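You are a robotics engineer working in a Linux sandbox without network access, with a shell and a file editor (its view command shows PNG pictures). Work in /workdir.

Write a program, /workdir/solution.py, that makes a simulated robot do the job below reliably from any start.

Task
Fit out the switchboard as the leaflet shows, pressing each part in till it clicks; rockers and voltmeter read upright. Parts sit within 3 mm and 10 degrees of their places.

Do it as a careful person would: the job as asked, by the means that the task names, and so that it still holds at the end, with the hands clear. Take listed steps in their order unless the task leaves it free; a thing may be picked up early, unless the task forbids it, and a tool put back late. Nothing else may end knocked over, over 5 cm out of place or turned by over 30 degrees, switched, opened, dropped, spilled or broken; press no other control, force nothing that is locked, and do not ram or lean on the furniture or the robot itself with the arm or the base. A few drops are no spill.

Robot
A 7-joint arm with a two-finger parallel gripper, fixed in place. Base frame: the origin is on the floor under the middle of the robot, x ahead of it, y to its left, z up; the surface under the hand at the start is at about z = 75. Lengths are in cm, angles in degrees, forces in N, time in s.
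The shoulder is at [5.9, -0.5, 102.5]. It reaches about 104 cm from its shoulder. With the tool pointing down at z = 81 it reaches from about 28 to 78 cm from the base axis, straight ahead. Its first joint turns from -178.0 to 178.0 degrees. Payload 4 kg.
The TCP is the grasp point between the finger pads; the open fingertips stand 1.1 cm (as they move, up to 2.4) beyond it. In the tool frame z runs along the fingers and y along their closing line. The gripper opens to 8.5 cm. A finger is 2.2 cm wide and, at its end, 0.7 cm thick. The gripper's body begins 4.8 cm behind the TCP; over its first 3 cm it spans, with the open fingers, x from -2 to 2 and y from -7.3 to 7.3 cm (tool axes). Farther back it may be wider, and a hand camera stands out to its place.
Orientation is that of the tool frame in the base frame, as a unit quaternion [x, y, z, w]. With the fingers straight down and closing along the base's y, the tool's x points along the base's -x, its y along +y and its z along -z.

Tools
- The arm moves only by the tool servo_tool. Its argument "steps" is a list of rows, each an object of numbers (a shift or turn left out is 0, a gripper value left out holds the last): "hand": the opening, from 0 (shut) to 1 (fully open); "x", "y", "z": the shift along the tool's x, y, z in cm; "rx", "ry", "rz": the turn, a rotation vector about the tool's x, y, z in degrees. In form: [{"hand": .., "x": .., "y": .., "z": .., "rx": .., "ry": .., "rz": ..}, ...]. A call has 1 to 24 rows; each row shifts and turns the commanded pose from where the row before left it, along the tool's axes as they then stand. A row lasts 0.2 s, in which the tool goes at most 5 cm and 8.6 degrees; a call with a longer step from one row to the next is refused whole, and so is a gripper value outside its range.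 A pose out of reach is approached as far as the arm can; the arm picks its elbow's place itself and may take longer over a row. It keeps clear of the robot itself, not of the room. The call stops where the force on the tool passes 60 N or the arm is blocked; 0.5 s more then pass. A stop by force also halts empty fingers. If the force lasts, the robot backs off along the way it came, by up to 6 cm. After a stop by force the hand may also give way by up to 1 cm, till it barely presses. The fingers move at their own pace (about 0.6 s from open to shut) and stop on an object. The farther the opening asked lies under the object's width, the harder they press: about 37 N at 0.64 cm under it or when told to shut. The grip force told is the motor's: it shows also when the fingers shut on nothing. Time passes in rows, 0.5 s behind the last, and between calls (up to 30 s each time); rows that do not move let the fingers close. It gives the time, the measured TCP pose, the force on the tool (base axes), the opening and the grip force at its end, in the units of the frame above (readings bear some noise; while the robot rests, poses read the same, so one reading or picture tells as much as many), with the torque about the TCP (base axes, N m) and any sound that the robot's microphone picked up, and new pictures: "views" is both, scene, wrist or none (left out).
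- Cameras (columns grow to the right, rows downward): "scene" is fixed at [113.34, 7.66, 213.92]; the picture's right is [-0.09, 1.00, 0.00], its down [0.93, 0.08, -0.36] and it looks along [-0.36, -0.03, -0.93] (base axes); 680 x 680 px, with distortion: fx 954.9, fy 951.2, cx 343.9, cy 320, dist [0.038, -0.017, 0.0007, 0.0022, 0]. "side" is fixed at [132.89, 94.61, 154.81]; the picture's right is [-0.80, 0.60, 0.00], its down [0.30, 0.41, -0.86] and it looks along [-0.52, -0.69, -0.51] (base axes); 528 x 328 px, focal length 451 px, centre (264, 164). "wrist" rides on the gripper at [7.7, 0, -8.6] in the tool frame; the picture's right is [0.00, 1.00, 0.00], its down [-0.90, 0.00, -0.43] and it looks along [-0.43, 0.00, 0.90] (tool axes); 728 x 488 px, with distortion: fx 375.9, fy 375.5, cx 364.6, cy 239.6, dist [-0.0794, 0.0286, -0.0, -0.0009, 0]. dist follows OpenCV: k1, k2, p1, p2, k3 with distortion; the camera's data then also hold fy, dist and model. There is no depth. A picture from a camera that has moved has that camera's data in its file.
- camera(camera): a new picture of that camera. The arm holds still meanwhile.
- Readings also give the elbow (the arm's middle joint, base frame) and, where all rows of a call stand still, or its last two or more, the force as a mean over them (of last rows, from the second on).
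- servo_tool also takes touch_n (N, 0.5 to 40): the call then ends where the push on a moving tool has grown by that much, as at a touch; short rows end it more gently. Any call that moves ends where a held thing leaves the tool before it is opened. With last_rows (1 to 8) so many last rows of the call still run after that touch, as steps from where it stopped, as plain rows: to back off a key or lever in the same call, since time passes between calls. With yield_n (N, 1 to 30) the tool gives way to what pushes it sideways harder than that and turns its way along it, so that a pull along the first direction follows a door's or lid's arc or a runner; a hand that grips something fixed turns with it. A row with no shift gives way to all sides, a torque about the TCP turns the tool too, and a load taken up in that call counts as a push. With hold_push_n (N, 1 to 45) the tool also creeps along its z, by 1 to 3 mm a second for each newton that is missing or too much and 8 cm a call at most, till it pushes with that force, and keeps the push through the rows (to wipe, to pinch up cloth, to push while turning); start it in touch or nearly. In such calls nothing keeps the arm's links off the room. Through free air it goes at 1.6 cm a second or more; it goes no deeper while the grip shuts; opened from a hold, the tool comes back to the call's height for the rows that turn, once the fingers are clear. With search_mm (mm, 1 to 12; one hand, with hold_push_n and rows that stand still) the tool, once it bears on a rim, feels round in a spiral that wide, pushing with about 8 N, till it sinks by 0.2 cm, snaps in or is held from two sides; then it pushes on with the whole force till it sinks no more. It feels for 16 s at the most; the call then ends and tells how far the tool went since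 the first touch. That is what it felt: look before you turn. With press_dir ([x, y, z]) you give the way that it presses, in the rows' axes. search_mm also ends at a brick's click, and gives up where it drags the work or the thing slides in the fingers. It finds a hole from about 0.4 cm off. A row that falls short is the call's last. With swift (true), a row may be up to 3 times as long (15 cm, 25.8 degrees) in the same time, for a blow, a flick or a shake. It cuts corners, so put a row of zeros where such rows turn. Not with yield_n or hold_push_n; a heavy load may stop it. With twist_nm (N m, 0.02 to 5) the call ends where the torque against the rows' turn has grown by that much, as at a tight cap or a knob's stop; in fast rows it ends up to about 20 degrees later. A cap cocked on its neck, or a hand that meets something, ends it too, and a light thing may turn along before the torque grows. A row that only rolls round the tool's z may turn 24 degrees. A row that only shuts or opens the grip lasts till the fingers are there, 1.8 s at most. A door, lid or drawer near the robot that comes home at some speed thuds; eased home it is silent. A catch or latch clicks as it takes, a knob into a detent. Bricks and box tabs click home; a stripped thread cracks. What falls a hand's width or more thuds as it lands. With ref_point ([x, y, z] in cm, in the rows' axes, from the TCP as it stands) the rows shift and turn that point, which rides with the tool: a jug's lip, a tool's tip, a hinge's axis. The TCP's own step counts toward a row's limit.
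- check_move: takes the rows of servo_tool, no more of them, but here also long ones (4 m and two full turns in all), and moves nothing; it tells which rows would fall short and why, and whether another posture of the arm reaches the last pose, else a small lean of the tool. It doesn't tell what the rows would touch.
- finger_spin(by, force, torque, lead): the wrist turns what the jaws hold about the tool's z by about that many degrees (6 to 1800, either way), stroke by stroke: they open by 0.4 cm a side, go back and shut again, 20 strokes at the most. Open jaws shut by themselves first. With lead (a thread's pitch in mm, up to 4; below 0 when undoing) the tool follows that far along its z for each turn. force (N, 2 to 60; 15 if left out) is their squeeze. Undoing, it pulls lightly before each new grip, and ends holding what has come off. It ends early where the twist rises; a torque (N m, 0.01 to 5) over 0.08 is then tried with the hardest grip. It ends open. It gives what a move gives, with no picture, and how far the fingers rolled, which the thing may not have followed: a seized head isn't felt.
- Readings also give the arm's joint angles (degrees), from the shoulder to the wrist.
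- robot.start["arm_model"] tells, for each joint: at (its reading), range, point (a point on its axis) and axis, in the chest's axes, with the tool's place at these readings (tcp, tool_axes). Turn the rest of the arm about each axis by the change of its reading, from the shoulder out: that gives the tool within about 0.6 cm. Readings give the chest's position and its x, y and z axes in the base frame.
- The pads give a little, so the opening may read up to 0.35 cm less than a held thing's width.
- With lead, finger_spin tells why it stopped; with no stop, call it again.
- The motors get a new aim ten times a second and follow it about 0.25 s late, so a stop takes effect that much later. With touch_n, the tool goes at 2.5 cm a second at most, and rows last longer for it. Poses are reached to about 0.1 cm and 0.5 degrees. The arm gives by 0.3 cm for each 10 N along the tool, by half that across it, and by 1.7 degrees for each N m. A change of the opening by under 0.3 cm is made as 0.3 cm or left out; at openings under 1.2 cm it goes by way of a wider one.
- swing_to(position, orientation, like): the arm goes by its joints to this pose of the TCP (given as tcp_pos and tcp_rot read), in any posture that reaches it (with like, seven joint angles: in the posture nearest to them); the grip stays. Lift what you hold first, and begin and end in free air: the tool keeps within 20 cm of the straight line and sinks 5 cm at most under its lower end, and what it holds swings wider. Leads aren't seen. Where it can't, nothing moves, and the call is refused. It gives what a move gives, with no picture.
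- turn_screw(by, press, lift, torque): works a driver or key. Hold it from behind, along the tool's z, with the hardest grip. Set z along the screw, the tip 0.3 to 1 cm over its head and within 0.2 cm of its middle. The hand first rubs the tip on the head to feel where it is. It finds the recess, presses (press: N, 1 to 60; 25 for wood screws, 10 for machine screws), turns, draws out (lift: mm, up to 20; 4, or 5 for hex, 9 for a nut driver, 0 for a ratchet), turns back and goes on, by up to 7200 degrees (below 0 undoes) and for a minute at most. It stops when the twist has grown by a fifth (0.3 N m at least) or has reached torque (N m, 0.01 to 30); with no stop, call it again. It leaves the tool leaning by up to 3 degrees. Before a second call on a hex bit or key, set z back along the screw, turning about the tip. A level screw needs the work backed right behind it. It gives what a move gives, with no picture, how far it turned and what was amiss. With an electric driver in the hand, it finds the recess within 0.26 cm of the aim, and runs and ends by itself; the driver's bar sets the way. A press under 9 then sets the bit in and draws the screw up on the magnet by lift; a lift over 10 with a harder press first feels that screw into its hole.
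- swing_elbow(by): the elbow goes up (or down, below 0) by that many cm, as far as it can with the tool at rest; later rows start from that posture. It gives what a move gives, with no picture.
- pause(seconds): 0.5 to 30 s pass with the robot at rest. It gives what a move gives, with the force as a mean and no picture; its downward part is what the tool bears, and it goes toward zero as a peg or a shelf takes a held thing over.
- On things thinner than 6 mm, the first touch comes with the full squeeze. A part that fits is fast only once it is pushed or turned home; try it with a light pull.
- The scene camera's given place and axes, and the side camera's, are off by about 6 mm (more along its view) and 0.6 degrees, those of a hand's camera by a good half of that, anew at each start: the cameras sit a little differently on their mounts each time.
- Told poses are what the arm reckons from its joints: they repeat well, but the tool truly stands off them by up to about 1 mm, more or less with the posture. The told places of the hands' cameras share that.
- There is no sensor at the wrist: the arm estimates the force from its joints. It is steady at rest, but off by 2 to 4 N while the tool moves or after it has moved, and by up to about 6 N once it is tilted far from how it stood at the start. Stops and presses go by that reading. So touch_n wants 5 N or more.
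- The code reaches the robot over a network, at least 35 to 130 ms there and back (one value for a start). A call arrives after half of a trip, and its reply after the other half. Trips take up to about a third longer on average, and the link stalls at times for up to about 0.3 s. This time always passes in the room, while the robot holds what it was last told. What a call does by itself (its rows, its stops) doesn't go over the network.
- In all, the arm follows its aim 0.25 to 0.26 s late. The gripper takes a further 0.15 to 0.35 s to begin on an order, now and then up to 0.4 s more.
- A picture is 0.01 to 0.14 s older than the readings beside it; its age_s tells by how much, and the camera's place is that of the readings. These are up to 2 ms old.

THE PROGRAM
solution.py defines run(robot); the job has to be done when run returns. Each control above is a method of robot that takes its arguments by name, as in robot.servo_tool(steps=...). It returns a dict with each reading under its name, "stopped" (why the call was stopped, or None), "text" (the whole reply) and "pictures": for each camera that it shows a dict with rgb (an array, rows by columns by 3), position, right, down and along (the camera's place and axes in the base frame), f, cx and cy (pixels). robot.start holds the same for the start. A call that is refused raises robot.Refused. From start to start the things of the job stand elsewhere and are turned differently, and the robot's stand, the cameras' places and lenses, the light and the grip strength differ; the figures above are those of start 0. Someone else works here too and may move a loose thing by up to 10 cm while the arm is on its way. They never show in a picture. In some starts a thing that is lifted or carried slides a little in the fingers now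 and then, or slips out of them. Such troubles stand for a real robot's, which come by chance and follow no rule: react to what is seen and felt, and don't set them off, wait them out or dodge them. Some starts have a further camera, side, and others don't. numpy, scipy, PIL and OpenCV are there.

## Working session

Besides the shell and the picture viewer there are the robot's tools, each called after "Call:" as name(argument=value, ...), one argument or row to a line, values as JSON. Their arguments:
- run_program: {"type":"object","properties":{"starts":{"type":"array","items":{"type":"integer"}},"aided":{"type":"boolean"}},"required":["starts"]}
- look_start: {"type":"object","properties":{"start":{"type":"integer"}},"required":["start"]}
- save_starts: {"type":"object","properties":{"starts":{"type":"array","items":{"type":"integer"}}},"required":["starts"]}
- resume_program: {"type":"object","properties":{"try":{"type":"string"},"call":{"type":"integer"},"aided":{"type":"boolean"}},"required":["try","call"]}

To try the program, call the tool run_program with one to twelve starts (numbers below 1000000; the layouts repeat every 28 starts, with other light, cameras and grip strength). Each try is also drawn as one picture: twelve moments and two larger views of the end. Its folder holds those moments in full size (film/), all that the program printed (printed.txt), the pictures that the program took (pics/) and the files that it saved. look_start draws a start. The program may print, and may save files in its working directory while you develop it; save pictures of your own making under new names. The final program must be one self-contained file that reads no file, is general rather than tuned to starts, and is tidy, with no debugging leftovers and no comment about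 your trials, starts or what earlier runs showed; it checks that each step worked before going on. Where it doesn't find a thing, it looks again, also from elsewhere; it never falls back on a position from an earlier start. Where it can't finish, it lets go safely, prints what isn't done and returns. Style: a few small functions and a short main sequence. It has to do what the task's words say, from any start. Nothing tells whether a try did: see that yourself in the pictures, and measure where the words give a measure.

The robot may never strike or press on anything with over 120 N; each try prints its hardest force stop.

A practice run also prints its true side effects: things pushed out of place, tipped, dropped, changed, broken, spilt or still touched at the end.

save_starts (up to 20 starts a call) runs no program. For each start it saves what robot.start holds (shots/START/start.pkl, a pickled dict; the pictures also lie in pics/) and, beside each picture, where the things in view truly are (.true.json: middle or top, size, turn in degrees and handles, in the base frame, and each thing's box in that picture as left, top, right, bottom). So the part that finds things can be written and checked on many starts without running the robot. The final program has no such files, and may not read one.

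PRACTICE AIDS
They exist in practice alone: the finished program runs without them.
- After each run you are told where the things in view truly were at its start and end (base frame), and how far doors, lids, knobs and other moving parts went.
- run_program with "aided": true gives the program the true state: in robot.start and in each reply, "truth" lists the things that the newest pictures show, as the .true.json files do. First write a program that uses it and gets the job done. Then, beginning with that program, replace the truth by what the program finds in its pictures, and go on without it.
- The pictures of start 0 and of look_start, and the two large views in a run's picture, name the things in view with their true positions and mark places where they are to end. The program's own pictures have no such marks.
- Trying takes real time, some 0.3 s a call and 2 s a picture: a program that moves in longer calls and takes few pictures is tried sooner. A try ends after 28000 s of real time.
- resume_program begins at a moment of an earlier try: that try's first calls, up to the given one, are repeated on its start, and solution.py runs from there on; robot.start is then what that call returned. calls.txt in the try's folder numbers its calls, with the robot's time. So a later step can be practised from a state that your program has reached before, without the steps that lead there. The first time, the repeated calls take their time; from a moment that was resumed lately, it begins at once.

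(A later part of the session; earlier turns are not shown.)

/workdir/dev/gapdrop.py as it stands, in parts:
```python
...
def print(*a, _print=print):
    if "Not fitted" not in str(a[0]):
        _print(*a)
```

Call:
run_program(
  starts=[156,157,158,159,160,161,162,163,164,165,166,167],
)

```text
start 156: the program ran to its end; ended at 721 s after 476 calls; force stops 0; side effects: none; picture: runs/040_start156/film.png
truly, at the start (base frame, cm): switchboard case middle [69.0, -1.4, 77.3], turned 172.0 degrees; round voltmeter middle [58.0, -26.0, 77.4], turned 161.0 degrees; black power outlet middle [48.3, -30.3, 77.4], turned 37.0 degrees; red outlet cap middle [46.9, -24.7, 76.8], turned 2.0 degrees; green rocker middle [46.8, -19.0, 77.1], turned -174.0 degrees; white rocker middle [56.4, -17.0, 76.5], turned 83.0 degrees; blue rocker middle [71.0, -21.6, 76.7], turned 6.0 degrees; red rocker middle [57.6, -36.3, 77.1], turned 16.0 degrees; yellow rocker middle [48.6, -37.8, 77.5], turned 92.0 degrees; orange breaker middle [58.1, 30.3, 77.5], turned 91.0 degrees; orange breaker middle [58.2, 21.5, 77.5], turned 91.0 degrees; red breaker middle [58.3, 17.1, 77.5], turned 91.0 degrees; red breaker middle [58.1, 34.7, 77.5], turned 91.0 degrees; blue breaker middle [58.2, 25.9, 77.5], turned 91.0 degrees; clear breaker cover middle [49.7, 25.8, 77.3], turned 91.0 degrees; switchboard leaflet middle [31.5, -0.6, 88.3], turned 90.0 degrees
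truly, at the end (base frame, cm): switchboard case middle [69.0, -1.4, 77.3], turned 172.0 degrees; round voltmeter middle [73.0, -8.9, 78.8], turned 172.0 degrees; black power outlet middle [63.1, -7.4, 78.8], turned 64.0 degrees; red outlet cap middle [63.1, -7.4, 80.4], turned 33.0 degrees; green rocker middle [77.7, -3.1, 78.9], turned 172.0 degrees; white rocker middle [73.3, -2.5, 78.9], turned 172.0 degrees; blue rocker middle [69.0, -1.8, 78.9], turned 172.0 degrees; red rocker middle [64.6, -1.2, 78.9], turned 172.0 degrees; yellow rocker middle [60.3, -0.6, 78.9], turned 172.0 degrees; orange breaker middle [78.7, 3.6, 79.2], turned 172.0 degrees; orange breaker middle [74.3, 4.3, 79.2], turned 172.0 degrees; red breaker middle [65.6, 5.5, 79.2], turned 172.0 degrees; red breaker middle [69.9, 4.9, 79.2], turned 172.0 degrees; blue breaker middle [61.2, 6.2, 79.2], turned 172.0 degrees; clear breaker cover middle [69.9, 4.9, 80.4], turned -8.0 degrees; breaker board middle [58.1, 25.9, 76.2], turned 90.0 degrees
white rocker: it slipped out
All parts are fitted.

start 157: the program ran to its end; ended at 629 s after 438 calls; force stops 0; side effects: none; picture: runs/040_start157/film.png
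truly, at the start (base frame, cm): switchboard case middle [48.5, -52.0, 77.3], turned 45.0 degrees; round voltmeter middle [19.1, -66.9, 77.4], turned -177.0 degrees; black power outlet middle [28.5, -79.4, 77.4], turned 45.0 degrees; red outlet cap middle [33.4, -65.2, 76.8], turned -64.0 degrees; green rocker middle [31.1, -59.8, 77.1], turned -20.0 degrees; white rocker middle [21.1, -76.2, 77.5], turned 45.0 degrees; blue rocker middle [11.9, -68.4, 77.1], turned -109.0 degrees; red rocker middle [30.0, -51.4, 76.2], turned 151.0 degrees; yellow rocker middle [39.2, -67.9, 77.1], turned -159.0 degrees; orange breaker middle [68.2, -27.1, 77.5], turned 46.0 degrees; orange breaker middle [62.1, -33.4, 77.5], turned 46.0 degrees; red breaker middle [59.0, -36.6, 77.5], turned 46.0 degrees; red breaker middle [71.3, -24.0, 77.5], turned 46.0 degrees; blue breaker middle [65.2, -30.3, 77.5], turned 46.0 degrees; clear breaker cover middle [59.1, -24.3, 77.3], turned 46.0 degrees; switchboard leaflet middle [30.3, -28.9, 88.3], turned 44.0 degrees
truly, at the end (base frame, cm): switchboard case middle [48.5, -52.0, 77.3], turned 45.0 degrees; round voltmeter middle [40.1, -50.7, 78.8], turned 44.0 degrees; black power outlet middle [47.2, -43.6, 78.8], turned 55.0 degrees; red outlet cap middle [47.2, -43.6, 80.4], turned -36.0 degrees; green rocker middle [42.0, -57.9, 78.9], turned 45.0 degrees; white rocker middle [45.1, -54.8, 78.9], turned 45.0 degrees; blue rocker middle [48.2, -51.7, 78.9], turned 45.0 degrees; red rocker middle [51.3, -48.6, 78.9], turned 45.0 degrees; yellow rocker middle [54.4, -45.5, 78.9], turned 45.0 degrees; orange breaker middle [49.9, -59.6, 79.2], turned 44.0 degrees; orange breaker middle [46.8, -62.7, 79.2], turned 45.0 degrees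; red breaker middle [56.1, -53.4, 79.2], turned 45.0 degrees; red breaker middle [53.0, -56.5, 79.2], turned 45.0 degrees; blue breaker middle [59.2, -50.3, 79.2], turned 45.0 degrees; clear breaker cover middle [53.0, -56.5, 80.4], turned -135.0 degrees; breaker board middle [65.1, -30.3, 76.2], turned 46.0 degrees
voltmeter: it slipped out
All parts are fitted.

start 158: the program ran to its end; ended at 821 s after 529 calls; force stops 0; side effects: none; picture: runs/040_start158/film.png
truly, at the start (base frame, cm): switchboard case middle [53.1, -53.4, 77.3], turned 127.0 degrees; round voltmeter middle [39.6, -67.4, 77.4], turned -114.0 degrees; black power outlet middle [25.1, -74.6, 77.4], turned 45.0 degrees; red outlet cap middle [32.5, -55.4, 76.0], turned -117.0 degrees; green rocker middle [35.0, -63.6, 77.1], turned 160.0 degrees; white rocker middle [14.9, -71.5, 77.1], turned 54.0 degrees; blue rocker middle [17.4, -63.6, 77.1], turned 131.0 degrees; red rocker middle [25.6, -48.4, 76.2], turned -56.0 degrees; yellow rocker middle [22.5, -65.7, 77.1], turned 79.0 degrees; orange breaker middle [66.4, -23.4, 77.5], turned 45.0 degrees; orange breaker middle [60.2, -29.6, 77.5], turned 45.0 degrees; red breaker middle [57.1, -32.7, 77.5], turned 45.0 degrees; red breaker middle [69.5, -20.3, 77.5], turned 45.0 degrees; blue breaker middle [63.3, -26.5, 77.5], turned 45.0 degrees; clear breaker cover middle [58.4, -12.4, 77.3], turned -157.0 degrees; switchboard leaflet middle [22.6, -30.1, 88.3], turned 42.0 degrees
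truly, at the end (base frame, cm): switchboard case middle [53.1, -53.4, 77.3], turned 127.0 degrees; round voltmeter middle [50.7, -61.5, 78.8], turned 127.0 degrees; black power outlet middle [44.7, -53.5, 78.8], turned 64.0 degrees; red outlet cap middle [44.7, -53.5, 80.4], turned -49.0 degrees; green rocker middle [58.1, -60.6, 78.9], turned 127.0 degrees; white rocker middle [55.5, -57.1, 78.9], turned 127.0 degrees; blue rocker middle [52.8, -53.6, 78.9], turned 127.0 degrees; red rocker middle [50.2, -50.1, 78.9], turned 127.0 degrees; yellow rocker middle [47.5, -46.6, 78.9], turned 127.0 degrees; orange breaker middle [63.5, -56.6, 79.2], turned 126.0 degrees; orange breaker middle [60.9, -53.0, 79.2], turned 127.0 degrees; red breaker middle [55.6, -46.0, 79.2], turned 127.0 degrees; red breaker middle [58.3, -49.5, 79.2], turned 127.0 degrees; blue breaker middle [53.0, -42.5, 79.2], turned 127.0 degrees; clear breaker cover middle [58.3, -49.5, 80.4], turned 127.0 degrees; breaker board middle [63.3, -26.5, 76.2], turned 45.0 degrees
blue rocker: it has moved
All parts are fitted.

start 159: the program ran to its end; ended at 708 s after 470 calls; force stops 0; side effects: none; picture: runs/040_start159/film.png
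truly, at the start (base frame, cm): switchboard case middle [68.3, 9.3, 77.3], turned -88.0 degrees; round voltmeter middle [58.0, -21.0, 77.4], turned 90.0 degrees; black power outlet middle [74.4, -10.9, 76.7], turned 90.0 degrees; red outlet cap middle [66.0, -14.4, 76.8], turned -128.0 degrees; green rocker middle [51.2, -12.0, 77.1], turned -100.0 degrees; white rocker middle [56.1, -26.9, 77.1], turned 50.0 degrees; blue rocker middle [50.5, -17.3, 77.1], turned -70.0 degrees; red rocker middle [58.8, -7.1, 76.8], turned 162.0 degrees; yellow rocker middle [44.3, -27.1, 76.8], turned -164.0 degrees; orange breaker middle [57.1, 41.1, 77.5], turned 91.0 degrees; orange breaker middle [57.3, 32.3, 77.5], turned 91.0 degrees; red breaker middle [57.4, 27.9, 77.5], turned 91.0 degrees; red breaker middle [57.1, 45.5, 77.5], turned 91.0 degrees; blue breaker middle [57.2, 36.7, 77.5], turned 91.0 degrees; clear breaker cover middle [48.7, 36.5, 77.3], turned 91.0 degrees; switchboard leaflet middle [31.1, 12.4, 88.3], turned 89.0 degrees
truly, at the end (base frame, cm): switchboard case middle [68.3, 9.3, 77.3], turned -88.0 degrees; round voltmeter middle [75.0, 14.5, 78.8], turned -88.0 degrees; black power outlet middle [75.3, 4.5, 78.8], turned 93.0 degrees; red outlet cap middle [75.3, 4.5, 80.4], turned -112.0 degrees; green rocker middle [68.5, 18.1, 78.9], turned -89.0 degrees; white rocker middle [68.6, 13.7, 78.9], turned -88.0 degrees; blue rocker middle [68.7, 9.3, 78.9], turned -88.0 degrees; red rocker middle [68.8, 4.9, 78.9], turned -88.0 degrees; yellow rocker middle [69.0, 0.5, 78.9], turned -89.0 degrees; orange breaker middle [61.7, 17.9, 79.2], turned -89.0 degrees; orange breaker middle [61.8, 13.5, 79.2], turned -89.0 degrees; red breaker middle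 [61.9, 9.1, 79.2], turned -88.0 degrees; red breaker middle [62.0, 4.7, 79.2], turned -88.0 degrees; blue breaker middle [62.2, 0.3, 79.2], turned -88.0 degrees; clear breaker cover middle [61.9, 9.1, 80.4], turned 92.0 degrees; switchboard leaflet middle [31.1, 12.4, 88.3], turned 89.0 degrees
All parts are fitted.

start 160: the program ran to its end; ended at 697 s after 485 calls; force stops 0; side effects: none; picture: runs/040_start160/film.png
truly, at the start (base frame, cm): switchboard case middle [62.0, 3.6, 77.3], turned 90.0 degrees; round voltmeter middle [58.0, -26.0, 77.4], turned 90.0 degrees; black power outlet middle [66.9, -15.0, 77.4], turned 79.0 degrees; red outlet cap middle [65.5, -22.0, 76.8], turned 90.0 degrees; green rocker middle [48.8, -16.5, 77.1], turned 74.0 degrees; white rocker middle [52.2, -28.5, 77.1], turned 93.0 degrees; blue rocker middle [49.9, -23.3, 77.1], turned -17.0 degrees; red rocker middle [55.5, -18.2, 77.1], turned -1.0 degrees; yellow rocker middle [51.7, -34.6, 77.1], turned -46.0 degrees; orange breaker middle [58.0, 35.3, 77.5], turned 88.0 degrees; orange breaker middle [57.8, 26.5, 77.5], turned 88.0 degrees; red breaker middle [57.7, 22.1, 77.5], turned 88.0 degrees; red breaker middle [58.2, 39.7, 77.5], turned 88.0 degrees; blue breaker middle [57.9, 30.9, 77.5], turned 88.0 degrees; clear breaker cover middle [44.6, 40.4, 76.8], turned 54.0 degrees; switchboard leaflet middle [31.4, -7.3, 88.3], turned 88.0 degrees
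truly, at the end (base frame, cm): switchboard case middle [62.1, 3.6, 77.3], turned 90.0 degrees; round voltmeter middle [55.2, -1.3, 78.8], turned 90.0 degrees; black power outlet middle [55.3, 8.7, 78.8], turned 119.0 degrees; red outlet cap middle [55.3, 8.7, 80.4], turned 131.0 degrees; green rocker middle [61.6, -5.2, 78.9], turned 89.0 degrees; white rocker middle [61.6, -0.8, 78.9], turned 90.0 degrees; blue rocker middle [61.7, 3.6, 78.9], turned 89.0 degrees; red rocker middle [61.7, 8.0, 78.9], turned 90.0 degrees; yellow rocker middle [61.7, 12.4, 78.9], turned 89.0 degrees; orange breaker middle [68.4, -5.2, 79.2], turned 89.0 degrees; orange breaker middle [68.4, -0.8, 79.2], turned 89.0 degrees; red breaker middle [68.5, 3.6, 79.2], turned 89.0 degrees; red breaker middle [68.5, 8.0, 79.2], turned 89.0 degrees; blue breaker middle [68.5, 12.4, 79.2], turned 89.0 degrees; clear breaker cover middle [68.5, 3.6, 80.4], turned 90.0 degrees; breaker board middle [57.9, 30.5, 76.2], turned 88.0 degrees
All parts are fitted.

start 161: the program ran to its end; ended at 699 s after 469 calls; force stops 0; side effects: none; picture: runs/040_start161/film.png
truly, at the start (base frame, cm): switchboard case middle [37.0, -52.7, 77.3], turned 142.0 degrees; round voltmeter middle [27.7, -69.6, 77.4], turned 78.0 degrees; black power outlet middle [35.4, -74.1, 76.5], turned -99.0 degrees; red outlet cap middle [21.0, -62.4, 76.8], turned 97.0 degrees; green rocker middle [10.2, -59.9, 76.6], turned 134.0 degrees; white rocker middle [7.8, -78.1, 77.1], turned -119.0 degrees; blue rocker middle [14.9, -67.6, 77.1], turned 155.0 degrees; red rocker middle [17.4, -56.8, 76.8], turned 58.0 degrees; yellow rocker middle [-0.1, -69.0, 76.6], turned 145.0 degrees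; orange breaker middle [59.3, -30.5, 77.5], turned 45.0 degrees; orange breaker middle [53.1, -36.7, 77.5], turned 45.0 degrees; red breaker middle [50.0, -39.8, 77.5], turned 45.0 degrees; red breaker middle [62.4, -27.4, 77.5], turned 45.0 degrees; blue breaker middle [56.2, -33.6, 77.5], turned 45.0 degrees; clear breaker cover middle [50.2, -27.6, 77.3], turned 45.0 degrees; switchboard leaflet middle [17.5, -34.1, 88.3], turned 46.0 degrees
truly, at the end (base frame, cm): switchboard case middle [37.0, -52.7, 77.3], turned 142.0 degrees; round voltmeter middle [36.7, -61.1, 78.8], turned 142.0 degrees; black power outlet middle [28.9, -55.0, 78.8], turned -108.0 degrees; red outlet cap middle [28.9, -55.0, 80.4], turned 104.0 degrees; green rocker middle [43.7, -58.5, 78.9], turned 142.0 degrees; white rocker middle [40.2, -55.7, 78.9], turned 142.0 degrees; blue rocker middle [36.7, -53.0, 78.9], turned 142.0 degrees; red rocker middle [33.3, -50.3, 78.9], turned 141.0 degrees; yellow rocker middle [29.8, -47.6, 78.9], turned 142.0 degrees; orange breaker middle [47.9, -53.1, 79.2], turned 142.0 degrees; orange breaker middle [44.4, -50.4, 79.2], turned 142.0 degrees; red breaker middle [40.9, -47.7, 79.2], turned 141.0 degrees; red breaker middle [37.5, -45.0, 79.2], turned 142.0 degrees; blue breaker middle [34.0, -42.2, 79.2], turned 142.0 degrees; clear breaker cover middle [40.9, -47.7, 80.4], turned -38.0 degrees; breaker board middle [56.2, -33.6, 76.2], turned 45.0 degrees
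All parts are fitted.

start 162: the program ran to its end; ended at 783 s after 508 calls; force stops 0; side effects: none; picture: runs/040_start162/film.png
truly, at the start (base frame, cm): switchboard case middle [42.4, -45.7, 77.3], turned -52.0 degrees; round voltmeter middle [8.7, -63.9, 77.4], turned -88.0 degrees; black power outlet middle [21.9, -75.1, 77.4], turned 37.0 degrees; red outlet cap middle [36.5, -66.3, 76.3], turned -44.0 degrees; green rocker middle [15.9, -70.0, 77.1], turned 167.0 degrees; white rocker middle [32.1, -59.2, 76.5], turned 36.0 degrees; blue rocker middle [17.9, -60.8, 77.1], turned 77.0 degrees; red rocker middle [23.0, -65.4, 77.1], turned -130.0 degrees; yellow rocker middle [25.0, -51.0, 76.6], turned 37.0 degrees; orange breaker middle [64.5, -22.5, 77.5], turned 44.0 degrees; orange breaker middle [58.2, -28.6, 77.5], turned 44.0 degrees; red breaker middle [55.0, -31.7, 77.5], turned 44.0 degrees; red breaker middle [67.7, -19.4, 77.5], turned 44.0 degrees; blue breaker middle [61.3, -25.5, 77.5], turned 44.0 degrees; clear breaker cover middle [55.4, -19.5, 77.3], turned 44.0 degrees; switchboard leaflet middle [24.1, -27.6, 88.3], turned 45.0 degrees
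truly, at the end (base frame, cm): switchboard case middle [42.4, -45.7, 77.3], turned -52.0 degrees; round voltmeter middle [44.7, -37.6, 78.8], turned -53.0 degrees; black power outlet middle [50.8, -45.5, 78.8], turned 74.0 degrees; red outlet cap middle [50.8, -45.5, 80.4], turned 112.0 degrees; green rocker middle [37.3, -38.4, 78.9], turned -52.0 degrees; white rocker middle [40.0, -41.9, 78.9], turned -52.0 degrees; blue rocker middle [42.7, -45.4, 78.9], turned -52.0 degrees; red rocker middle [45.4, -48.9, 78.9], turned -53.0 degrees; yellow rocker middle [48.1, -52.4, 78.9], turned -52.0 degrees; orange breaker middle [32.0, -42.6, 79.2], turned -52.0 degrees; orange breaker middle [34.6, -46.1, 79.2], turned -53.0 degrees; red breaker middle [37.3, -49.6, 79.2], turned -52.0 degrees; red breaker middle [40.0, -53.1, 79.2], turned -52.0 degrees; blue breaker middle [42.7, -56.5, 79.2], turned -52.0 degrees; clear breaker cover middle [37.3, -49.6, 80.4], turned -53.0 degrees; switchboard leaflet middle [24.1, -27.6, 88.3], turned 45.0 degrees
voltmeter: it has moved
red breaker: it did not click
All parts are fitted.

start 163: the program ran to its end; ended at 666 s after 465 calls; force stops 0; side effects: none; picture: runs/040_start163/film.png
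truly, at the start (base frame, cm): switchboard case middle [46.5, -51.8, 77.3], turned 48.0 degrees; round voltmeter middle [24.5, -68.2, 77.4], turned 104.0 degrees; black power outlet middle [28.7, -78.1, 77.4], turned 45.0 degrees; red outlet cap middle [34.3, -72.5, 76.8], turned 45.0 degrees; green rocker middle [19.1, -64.7, 77.1], turned -121.0 degrees; white rocker middle [17.4, -68.7, 77.1], turned 48.0 degrees; blue rocker middle [22.3, -54.0, 76.6], turned 135.0 degrees; red rocker middle [27.8, -58.8, 77.1], turned -48.0 degrees; yellow rocker middle [35.4, -66.2, 77.1], turned 160.0 degrees; orange breaker middle [69.7, -25.9, 77.5], turned 45.0 degrees; orange breaker middle [63.5, -32.2, 77.5], turned 45.0 degrees; red breaker middle [60.5, -35.3, 77.5], turned 45.0 degrees; red breaker middle [72.8, -22.8, 77.5], turned 45.0 degrees; blue breaker middle [66.6, -29.0, 77.5], turned 45.0 degrees; clear breaker cover middle [60.6, -23.1, 77.3], turned 45.0 degrees; switchboard leaflet middle [33.7, -26.2, 88.3], turned 42.0 degrees
truly, at the end (base frame, cm): switchboard case middle [46.5, -51.8, 77.3], turned 48.0 degrees; round voltmeter middle [38.1, -51.0, 78.8], turned 49.0 degrees; black power outlet middle [44.8, -43.6, 78.8], turned 107.0 degrees; red outlet cap middle [44.8, -43.6, 80.4], turned 66.0 degrees; green rocker middle [40.3, -58.1, 78.9], turned 48.0 degrees; white rocker middle [43.2, -54.9, 78.9], turned 48.0 degrees; blue rocker middle [46.2, -51.6, 78.9], turned 48.0 degrees; red rocker middle [49.1, -48.3, 78.9], turned 48.0 degrees; yellow rocker middle [52.1, -45.0, 78.9], turned 48.0 degrees; orange breaker middle [45.3, -62.7, 79.2], turned 48.0 degrees; orange breaker middle [48.3, -59.4, 79.2], turned 48.0 degrees; red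 breaker middle [51.2, -56.1, 79.2], turned 48.0 degrees; red breaker middle [54.2, -52.9, 79.2], turned 48.0 degrees; blue breaker middle [57.1, -49.6, 79.2], turned 48.0 degrees; clear breaker cover middle [51.2, -56.1, 80.4], turned 48.0 degrees; rocker board middle [26.5, -70.4, 75.4], turned 45.0 degrees
All parts are fitted.

start 164: the program ran to its end; ended at 747 s after 488 calls; force stops 0; side effects: none; picture: runs/040_start164/film.png
truly, at the start (base frame, cm): switchboard case middle [57.5, -2.1, 77.3], turned 11.0 degrees; round voltmeter middle [58.1, -40.5, 77.4], turned 125.0 degrees; black power outlet middle [63.1, -15.9, 76.7], turned 175.0 degrees; red outlet cap middle [72.3, -24.1, 76.4], turned 163.0 degrees; green rocker middle [46.3, -21.6, 77.1], turned -41.0 degrees; white rocker middle [65.4, -24.7, 77.1], turned 93.0 degrees; blue rocker middle [48.2, -31.5, 77.1], turned 127.0 degrees; red rocker middle [55.2, -21.2, 77.1], turned 68.0 degrees; yellow rocker middle [45.9, -39.7, 77.1], turned -110.0 degrees; orange breaker middle [57.0, 30.4, 77.5], turned 90.0 degrees; orange breaker middle [56.9, 21.6, 77.5], turned 90.0 degrees; red breaker middle [56.9, 17.2, 77.5], turned 90.0 degrees; red breaker middle [57.0, 34.8, 77.5], turned 90.0 degrees; blue breaker middle [56.9, 26.0, 77.5], turned 90.0 degrees; clear breaker cover middle [47.4, 32.5, 77.3], turned 75.0 degrees; switchboard leaflet middle [31.5, -2.5, 88.3], turned 90.0 degrees
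truly, at the end (base frame, cm): switchboard case middle [57.5, -2.1, 77.3], turned 11.0 degrees; round voltmeter middle [51.3, 3.7, 78.8], turned 11.0 degrees; black power outlet middle [61.2, 5.6, 78.8], turned 170.0 degrees; red outlet cap middle [61.2, 5.6, 80.4], turned -75.0 degrees; green rocker middle [48.8, -3.3, 78.9], turned 11.0 degrees; white rocker middle [53.1, -2.5, 78.9], turned 11.0 degrees; blue rocker middle [57.5, -1.7, 78.9], turned 11.0 degrees; red rocker middle [61.8, -0.8, 78.9], turned 11.0 degrees; yellow rocker middle [66.1, 0.0, 78.9], turned 11.0 degrees; orange breaker middle [50.1, -10.0, 79.2], turned 11.0 degrees; orange breaker middle [54.4, -9.2, 79.2], turned 11.0 degrees; red breaker middle [63.1, -7.5, 79.2], turned 11.0 degrees; red breaker middle [58.7, -8.4, 79.2], turned 11.0 degrees; blue breaker middle [67.4, -6.7, 79.2], turned 11.0 degrees; clear breaker cover middle [58.7, -8.4, 80.4], turned 11.0 degrees; switchboard leaflet middle [31.5, -2.5, 88.3], turned 90.0 degrees
All parts are fitted.

start 165: the program ran to its end; ended at 754 s after 506 calls; force stops 0; side effects: none; picture: runs/040_start165/film.png
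truly, at the start (base frame, cm): switchboard case middle [61.9, 1.0, 77.3], turned -95.0 degrees; round voltmeter middle [56.2, -26.2, 77.4], turned -171.0 degrees; black power outlet middle [58.1, -32.8, 77.4], turned -29.0 degrees; red outlet cap middle [62.2, -19.2, 76.8], turned -29.0 degrees; green rocker middle [48.9, -21.3, 77.1], turned -121.0 degrees; white rocker middle [47.7, -32.4, 77.1], turned 101.0 degrees; blue rocker middle [44.3, -13.3, 76.6], turned 169.0 degrees; red rocker middle [71.1, -18.2, 77.1], turned 134.0 degrees; yellow rocker middle [56.3, -18.6, 77.1], turned 36.0 degrees; orange breaker middle [58.1, 34.8, 77.5], turned 88.0 degrees; orange breaker middle [57.9, 26.0, 77.5], turned 88.0 degrees; red breaker middle [57.8, 21.7, 77.5], turned 88.0 degrees; red breaker middle [58.2, 39.2, 77.5], turned 88.0 degrees; blue breaker middle [58.0, 30.4, 77.5], turned 88.0 degrees; clear breaker cover middle [48.9, 33.9, 77.3], turned -100.0 degrees; switchboard leaflet middle [31.5, 2.5, 88.3], turned 90.0 degrees
truly, at the end (base frame, cm): switchboard case middle [61.9, 1.0, 77.3], turned -95.0 degrees; round voltmeter middle [69.1, 5.3, 78.8], turned -96.0 degrees; black power outlet middle [68.2, -4.6, 78.8], turned -2.0 degrees; red outlet cap middle [68.2, -4.6, 80.4], turned -13.0 degrees; green rocker middle [63.1, 9.7, 78.9], turned -95.0 degrees; white rocker middle [62.7, 5.3, 78.9], turned -95.0 degrees; blue rocker middle [62.3, 0.9, 78.9], turned -96.0 degrees; red rocker middle [61.9, -3.4, 78.9], turned -95.0 degrees; yellow rocker middle [61.5, -7.8, 78.9], turned -96.0 degrees; orange breaker middle [56.3, 10.3, 79.2], turned -95.0 degrees; orange breaker middle [55.9, 6.0, 79.2], turned -96.0 degrees; red breaker middle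 [55.1, -2.8, 79.2], turned -95.0 degrees; red breaker middle [55.5, 1.6, 79.2], turned -95.0 degrees; blue breaker middle [54.7, -7.2, 79.2], turned -95.0 degrees; clear breaker cover middle [55.5, 1.6, 80.4], turned -95.0 degrees; switchboard leaflet middle [31.5, 2.5, 88.3], turned 90.0 degrees
All parts are fitted.

start 166: the program ran to its end; ended at 789 s after 489 calls; force stops 0; side effects: none; picture: runs/040_start166/film.png
truly, at the start (base frame, cm): switchboard case middle [56.6, -44.4, 77.3], turned 145.0 degrees; round voltmeter middle [24.4, -65.9, 77.4], turned 34.0 degrees; black power outlet middle [41.4, -58.6, 77.4], turned -172.0 degrees; red outlet cap middle [28.3, -55.4, 76.8], turned -36.0 degrees; green rocker middle [24.4, -48.3, 77.1], turned -3.0 degrees; white rocker middle [44.4, -65.9, 76.7], turned -48.0 degrees; blue rocker middle [32.8, -39.9, 76.2], turned 23.0 degrees; red rocker middle [34.1, -50.4, 77.1], turned 28.0 degrees; yellow rocker middle [18.7, -57.1, 77.1], turned 21.0 degrees; orange breaker middle [71.4, -15.2, 77.5], turned 44.0 degrees; orange breaker middle [65.1, -21.3, 77.5], turned 44.0 degrees; red breaker middle [61.9, -24.4, 77.5], turned 44.0 degrees; red breaker middle [74.6, -12.2, 77.5], turned 44.0 degrees; blue breaker middle [68.3, -18.3, 77.5], turned 44.0 degrees; clear breaker cover middle [63.5, -11.8, 77.3], turned -124.0 degrees; switchboard leaflet middle [31.1, -20.5, 88.3], turned 45.0 degrees
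truly, at the end (base frame, cm): switchboard case middle [56.6, -44.5, 77.3], turned 145.0 degrees; round voltmeter middle [56.7, -52.9, 78.8], turned 145.0 degrees; black power outlet middle [48.6, -47.1, 78.8], turned -157.0 degrees; red outlet cap middle [48.6, -47.1, 80.4], turned -26.0 degrees; green rocker middle [63.5, -49.9, 78.9], turned 145.0 degrees; white rocker middle [59.9, -47.3, 78.9], turned 145.0 degrees; blue rocker middle [56.3, -44.8, 78.9], turned 145.0 degrees; red rocker middle [52.7, -42.2, 78.9], turned 145.0 degrees; yellow rocker middle [49.2, -39.7, 78.9], turned 145.0 degrees; orange breaker middle [67.4, -44.3, 79.2], turned 145.0 degrees; orange breaker middle [63.9, -41.8, 79.2], turned 145.0 degrees; red breaker middle [56.7, -36.7, 79.2], turned 145.0 degrees; red breaker middle [60.3, -39.2, 79.2], turned 145.0 degrees; blue breaker middle [53.1, -34.1, 79.2], turned 145.0 degrees; clear breaker cover middle [60.3, -39.2, 80.4], turned 145.0 degrees; breaker board middle [68.1, -18.2, 76.2], turned 44.0 degrees
orange breaker: it slipped out
All parts are fitted.

start 167: the program ran to its end; ended at 683 s after 455 calls; force stops 0; side effects: none; picture: runs/040_start167/film.png
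truly, at the start (base frame, cm): switchboard case middle [60.0, -8.1, 77.3], turned 91.0 degrees; round voltmeter middle [51.4, -33.6, 77.4], turned -8.0 degrees; black power outlet middle [71.4, -28.7, 77.4], turned 131.0 degrees; red outlet cap middle [45.3, -21.7, 76.0], turned -69.0 degrees; green rocker middle [50.0, -29.0, 77.5], turned 90.0 degrees; white rocker middle [59.5, -37.4, 77.1], turned 121.0 degrees; blue rocker middle [44.1, -29.6, 76.6], turned -176.0 degrees; red rocker middle [59.2, -25.7, 77.1], turned -99.0 degrees; yellow rocker middle [49.4, -39.3, 77.1], turned 10.0 degrees; orange breaker middle [57.9, 25.4, 77.5], turned 90.0 degrees; orange breaker middle [57.9, 16.6, 77.5], turned 90.0 degrees; red breaker middle [57.9, 12.2, 77.5], turned 90.0 degrees; red breaker middle [57.9, 29.8, 77.5], turned 90.0 degrees; blue breaker middle [57.9, 21.0, 77.5], turned 90.0 degrees; clear breaker cover middle [70.3, 7.8, 76.9], turned -179.0 degrees; switchboard leaflet middle [31.5, -7.5, 88.3], turned 90.0 degrees
truly, at the end (base frame, cm): switchboard case middle [60.1, -8.1, 77.3], turned 91.0 degrees; round voltmeter middle [53.3, -13.2, 78.8], turned 91.0 degrees; black power outlet middle [53.2, -3.2, 78.8], turned 162.0 degrees; red outlet cap middle [53.2, -3.2, 80.4], turned 3.0 degrees; green rocker middle [59.8, -17.0, 78.9], turned 90.0 degrees; white rocker middle [59.7, -12.6, 78.9], turned 91.0 degrees; blue rocker middle [59.7, -8.2, 78.9], turned 90.0 degrees; red rocker middle [59.6, -3.8, 78.9], turned 90.0 degrees; yellow rocker middle [59.6, 0.6, 78.9], turned 91.0 degrees; orange breaker middle [66.6, -16.9, 79.2], turned 90.0 degrees; orange breaker middle [66.5, -12.5, 79.2], turned 91.0 degrees; red breaker middle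 [66.4, -3.7, 79.2], turned 91.0 degrees; red breaker middle [66.5, -8.1, 79.2], turned 91.0 degrees; blue breaker middle [66.4, 0.7, 79.2], turned 91.0 degrees; clear breaker cover middle [66.5, -8.1, 80.4], turned 91.0 degrees; rocker board middle [58.5, -36.0, 75.4], turned 90.0 degrees
All parts are fitted.
```

```bash
cd /workdir && cat > /tmp/chk.py <<'EOF'
import numpy as np
# case | volt | outlet | cap | 5 rockers | 2 orange, 2 red, blue | cover   (x y z yaw), from the run's reply
D={156:"69.0 -1.4 77.3 172;73.0 -8.9 78.8 172;63.1 -7.4 78.8 64;63.1 -7.4 80.4 33;77.7 -3.1 78.9 172;73.3 -2.5 78.9 172;69.0 -1.8 78.9 172;64.6 -1.2 78.9 172;60.3 -0.6 78.9 172;78.7 3.6 79.2 172;74.3 4.3 79.2 172;65.6 5.5 79.2 172;69.9 4.9 79.2 172;61.2 6.2 79.2 172;69.9 4.9 80.4 -8",
157:"48.5 -52.0 77.3 45;40.1 -50.7 78.8 44;47.2 -43.6 78.8 55;47.2 -43.6 80.4 -36;42.0 -57.9 78.9 45;45.1 -54.8 78.9 45;48.2 -51.7 78.9 45;51.3 -48.6 78.9 45;54.4 -45.5 78.9 45;49.9 -59.6 79.2 44;46.8 -62.7 79.2 45;56.1 -53.4 79.2 45;53.0 -56.5 79.2 45;59.2 -50.3 79.2 45;53.0 -56.5 80.4 -135",
158:"53.1 -53.4 77.3 127;50.7 -61.5 78.8 127;44.7 -53.5 78.8 64;44.7 -53.5 80.4 -49;58.1 -60.6 78.9 127;55.5 -57.1 78.9 127;52.8 -53.6 78.9 127;50.2 -50.1 78.9 127;47.5 -46.6 78.9 127;63.5 -56.6 79.2 126;60.9 -53.0 79.2 127;55.6 -46.0 79.2 127;58.3 -49.5 79.2 127;53.0 -42.5 79.2 127;58.3 -49.5 80.4 127",
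159:"68.3 9.3 77.3 -88;75.0 14.5 78.8 -88;75.3 4.5 78.8 93;75.3 4.5 80.4 -112;68.5 18.1 78.9 -89;68.6 13.7 78.9 -88;68.7 9.3 78.9 -88;68.8 4.9 78.9 -88;69.0 0.5 78.9 -89;61.7 17.9 79.2 -89;61.8 13.5 79.2 -89;61.9 9.1 79.2 -88;62.0 4.7 79.2 -88;62.2 0.3 79.2 -88;61.9 9.1 80.4 92",
160:"62.1 3.6 77.3 90;55.2 -1.3 78.8 90;55.3 8.7 78.8 119;55.3 8.7 80.4 131;61.6 -5.2 78.9 89;61.6 -0.8 78.9 90;61.7 3.6 78.9 89;61.7 8.0 78.9 90;61.7 12.4 78.9 89;68.4 -5.2 79.2 89;68.4 -0.8 79.2 89;68.5 3.6 79.2 89;68.5 8.0 79.2 89;68.5 12.4 79.2 89;68.5 3.6 80.4 90",
161:"37.0 -52.7 77.3 142;36.7 -61.1 78.8 142;28.9 -55.0 78.8 -108;28.9 -55.0 80.4 104;43.7 -58.5 78.9 142;40.2 -55.7 78.9 142;36.7 -53.0 78.9 142;33.3 -50.3 78.9 141;29.8 -47.6 78.9 142;47.9 -53.1 79.2 142;44.4 -50.4 79.2 142;40.9 -47.7 79.2 141;37.5 -45.0 79.2 142;34.0 -42.2 79.2 142;40.9 -47.7 80.4 -38",
162:"42.4 -45.7 77.3 -52;44.7 -37.6 78.8 -53;50.8 -45.5 78.8 74;50.8 -45.5 80.4 112;37.3 -38.4 78.9 -52;40.0 -41.9 78.9 -52;42.7 -45.4 78.9 -52;45.4 -48.9 78.9 -53;48.1 -52.4 78.9 -52;32.0 -42.6 79.2 -52;34.6 -46.1 79.2 -53;37.3 -49.6 79.2 -52;40.0 -53.1 79.2 -52;42.7 -56.5 79.2 -52;37.3 -49.6 80.4 -53",
163:"46.5 -51.8 77.3 48;38.1 -51.0 78.8 49;44.8 -43.6 78.8 107;44.8 -43.6 80.4 66;40.3 -58.1 78.9 48;43.2 -54.9 78.9 48;46.2 -51.6 78.9 48;49.1 -48.3 78.9 48;52.1 -45.0 78.9 48;45.3 -62.7 79.2 48;48.3 -59.4 79.2 48;51.2 -56.1 79.2 48;54.2 -52.9 79.2 48;57.1 -49.6 79.2 48;51.2 -56.1 80.4 48",
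164:"57.5 -2.1 77.3 11;51.3 3.7 78.8 11;61.2 5.6 78.8 170;61.2 5.6 80.4 -75;48.8 -3.3 78.9 11;53.1 -2.5 78.9 11;57.5 -1.7 78.9 11;61.8 -0.8 78.9 11;66.1 0.0 78.9 11;50.1 -10.0 79.2 11;54.4 -9.2 79.2 11;63.1 -7.5 79.2 11;58.7 -8.4 79.2 11;67.4 -6.7 79.2 11;58.7 -8.4 80.4 11",
165:"61.9 1.0 77.3 -95;69.1 5.3 78.8 -96;68.2 -4.6 78.8 -2;68.2 -4.6 80.4 -13;63.1 9.7 78.9 -95;62.7 5.3 78.9 -95;62.3 0.9 78.9 -96;61.9 -3.4 78.9 -95;61.5 -7.8 78.9 -96;56.3 10.3 79.2 -95;55.9 6.0 79.2 -96;55.1 -2.8 79.2 -95;55.5 1.6 79.2 -95;54.7 -7.2 79.2 -95;55.5 1.6 80.4 -95",
166:"56.6 -44.5 77.3 145;56.7 -52.9 78.8 145;48.6 -47.1 78.8 -157;48.6 -47.1 80.4 -26;63.5 -49.9 78.9 145;59.9 -47.3 78.9 145;56.3 -44.8 78.9 145;52.7 -42.2 78.9 145;49.2 -39.7 78.9 145;67.4 -44.3 79.2 145;63.9 -41.8 79.2 145;56.7 -36.7 79.2 145;60.3 -39.2 79.2 145;53.1 -34.1 79.2 145;60.3 -39.2 80.4 145",
167:"60.1 -8.1 77.3 91;53.3 -13.2 78.8 91;53.2 -3.2 78.8 162;53.2 -3.2 80.4 3;59.8 -17.0 78.9 90;59.7 -12.6 78.9 91;59.7 -8.2 78.9 90;59.6 -3.8 78.9 90;59.6 0.6 78.9 91;66.6 -16.9 79.2 90;66.5 -12.5 79.2 91;66.4 -3.7 79.2 91;66.5 -8.1 79.2 91;66.4 0.7 79.2 91;66.5 -8.1 80.4 91"}
want=np.array([(-5,6.8,78.8),(5,6.8,78.8),(5,6.8,80.4)]+[(4.4*k,0.4,78.9) for k in range(-2,3)]+[(4.4*k,-6.4,79.2) for k in range(-2,3)]+[(0,-6.4,80.4)])
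for s,t in D.items():
    a=np.array([r.split() for r in t.split(';')],float); c=a[0]; p=a[1:]; th=np.radians(c[3]); R=np.array([[np.cos(th),-np.sin(th)],[np.sin(th),np.cos(th)]])
    l=np.c_[(p[:,:2]-c[:2])@R,p[:,2]]
    for i in (8,10): l[i:i+2]=l[i:i+2][np.argsort(l[i:i+2,0])]
    dy=(p[:,3]-c[3]+180)%360-180; dy[1:3]=0; dy[-1]=(dy[-1]+90)%180-90
    print(s,'worst offset mm %.1f'%(10*np.linalg.norm(l-want,axis=1).max()),'worst turn',abs(dy).max())
EOF
python /tmp/chk.py; cmp solution.py runs/040_start162/solution.py && echo same; ls runs/040_start162/pics | wc -l; grep -n -v -E "servo_tool|swing_elbow" runs/040_start162/calls.txt | tail -40 | tr '\n' ';'
```

```text
156 worst offset mm 1.5 worst turn 0.0
157 worst offset mm 0.6 worst turn 1.0
158 worst offset mm 1.0 worst turn 1.0
159 worst offset mm 1.1 worst turn 1.0
160 worst offset mm 1.4 worst turn 1.0
161 worst offset mm 0.7 worst turn 1.0
162 worst offset mm 1.2 worst turn 1.0
163 worst offset mm 1.1 worst turn 1.0
164 worst offset mm 1.1 worst turn 0.0
165 worst offset mm 0.9 worst turn 1.0
166 worst offset mm 1.2 worst turn 0.0
167 worst offset mm 1.4 worst turn 1.0
same
218
294:294 460.9 s camera;300:300 470.2 s camera;302:302 471.9 s camera;305:305 477.6 s camera;311:311 487.0 s camera;318:318 497.4 s camera;320:320 499.1 s camera;323:323 503.3 s camera;329:329 512.4 s camera;339:339 526.8 s camera;341:341 528.6 s camera;344:344 532.9 s camera;350:350 541.8 s camera;361:361 563.1 s camera;363:363 564.8 s camera;366:366 569.0 s camera;372:372 577.8 s camera;382:382 592.5 s camera;384:384 594.2 s camera;387:387 598.3 s camera;393:393 607.5 s camera;404:404 626.5 s camera;406:406 628.2 s camera;409:409 632.4 s camera;415:415 641.4 s camera;433:433 668.9 s camera;443:443 688.2 s camera;445:445 689.9 s camera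;448:448 694.4 s camera;454:454 703.5 s camera;463:463 716.9 s camera;465:465 718.6 s camera;468:468 723.0 s camera;474:474 731.9 s camera;486:486 752.1 s camera;488:488 753.9 s camera;490:490 755.4 s camera;492:492 757.1 s camera;495:495 762.1 s camera;501:501 771.2 s camera;
```

View /workdir/runs/040_start162/film.png

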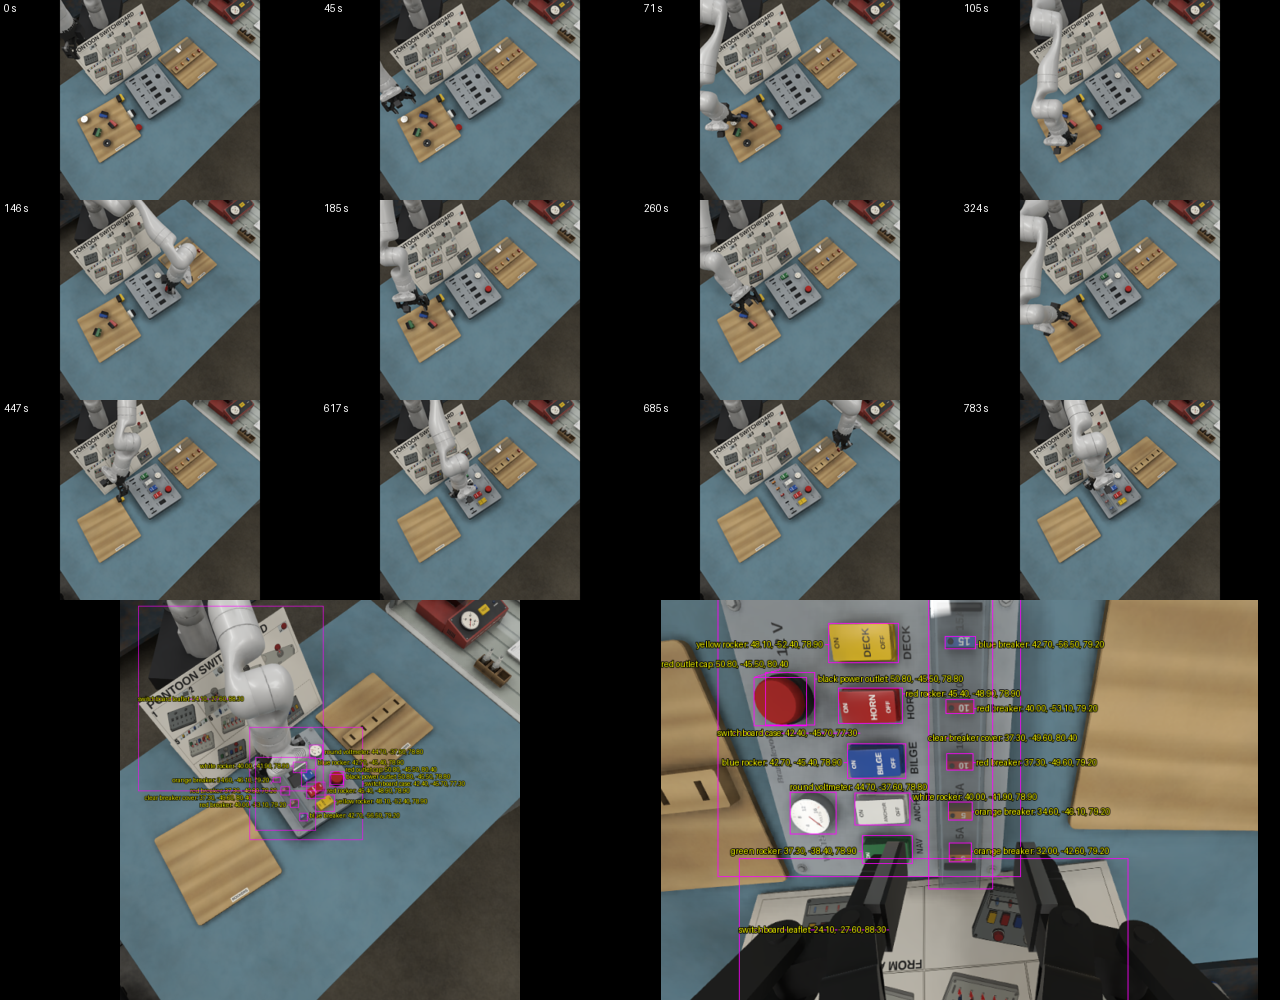

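```bash
cd /workdir && ls runs/040_start162/pics | grep png | sed -n '92,102p' | tr '\n' ' '; grep -c camera runs/040_start162/calls.txt; python - <<'EOF'
import cv2,glob,numpy as np
calls=[l.split() for l in open('/workdir/runs/040_start162/calls.txt') if 'camera' in l]
fs=sorted(glob.glob('/workdir/runs/040_start162/pics/*.png')); off=len(fs)-len(calls)
idx=[i for i,c in enumerate(calls) if c[0] in ('409','415','433','454')]
ims=[cv2.imread(fs[i+off]) for i in idx]; print([fs[i+off] for i in idx])
cv2.imwrite('/tmp/m.png',np.vstack([np.hstack(ims[:2]),np.hstack(ims[2:])]))
EOF
```

```text
453_wrist.png 456_wrist.png 462_wrist.png 481_wrist.png 492_wrist.png 494_wrist.png 497_wrist.png 503_wrist.png 512_wrist.png 514_wrist.png 518_wrist.png 106
['/workdir/runs/040_start162/pics/456_wrist.png', '/workdir/runs/040_start162/pics/462_wrist.png', '/workdir/runs/040_start162/pics/481_wrist.png', '/workdir/runs/040_start162/pics/503_wrist.png']
```

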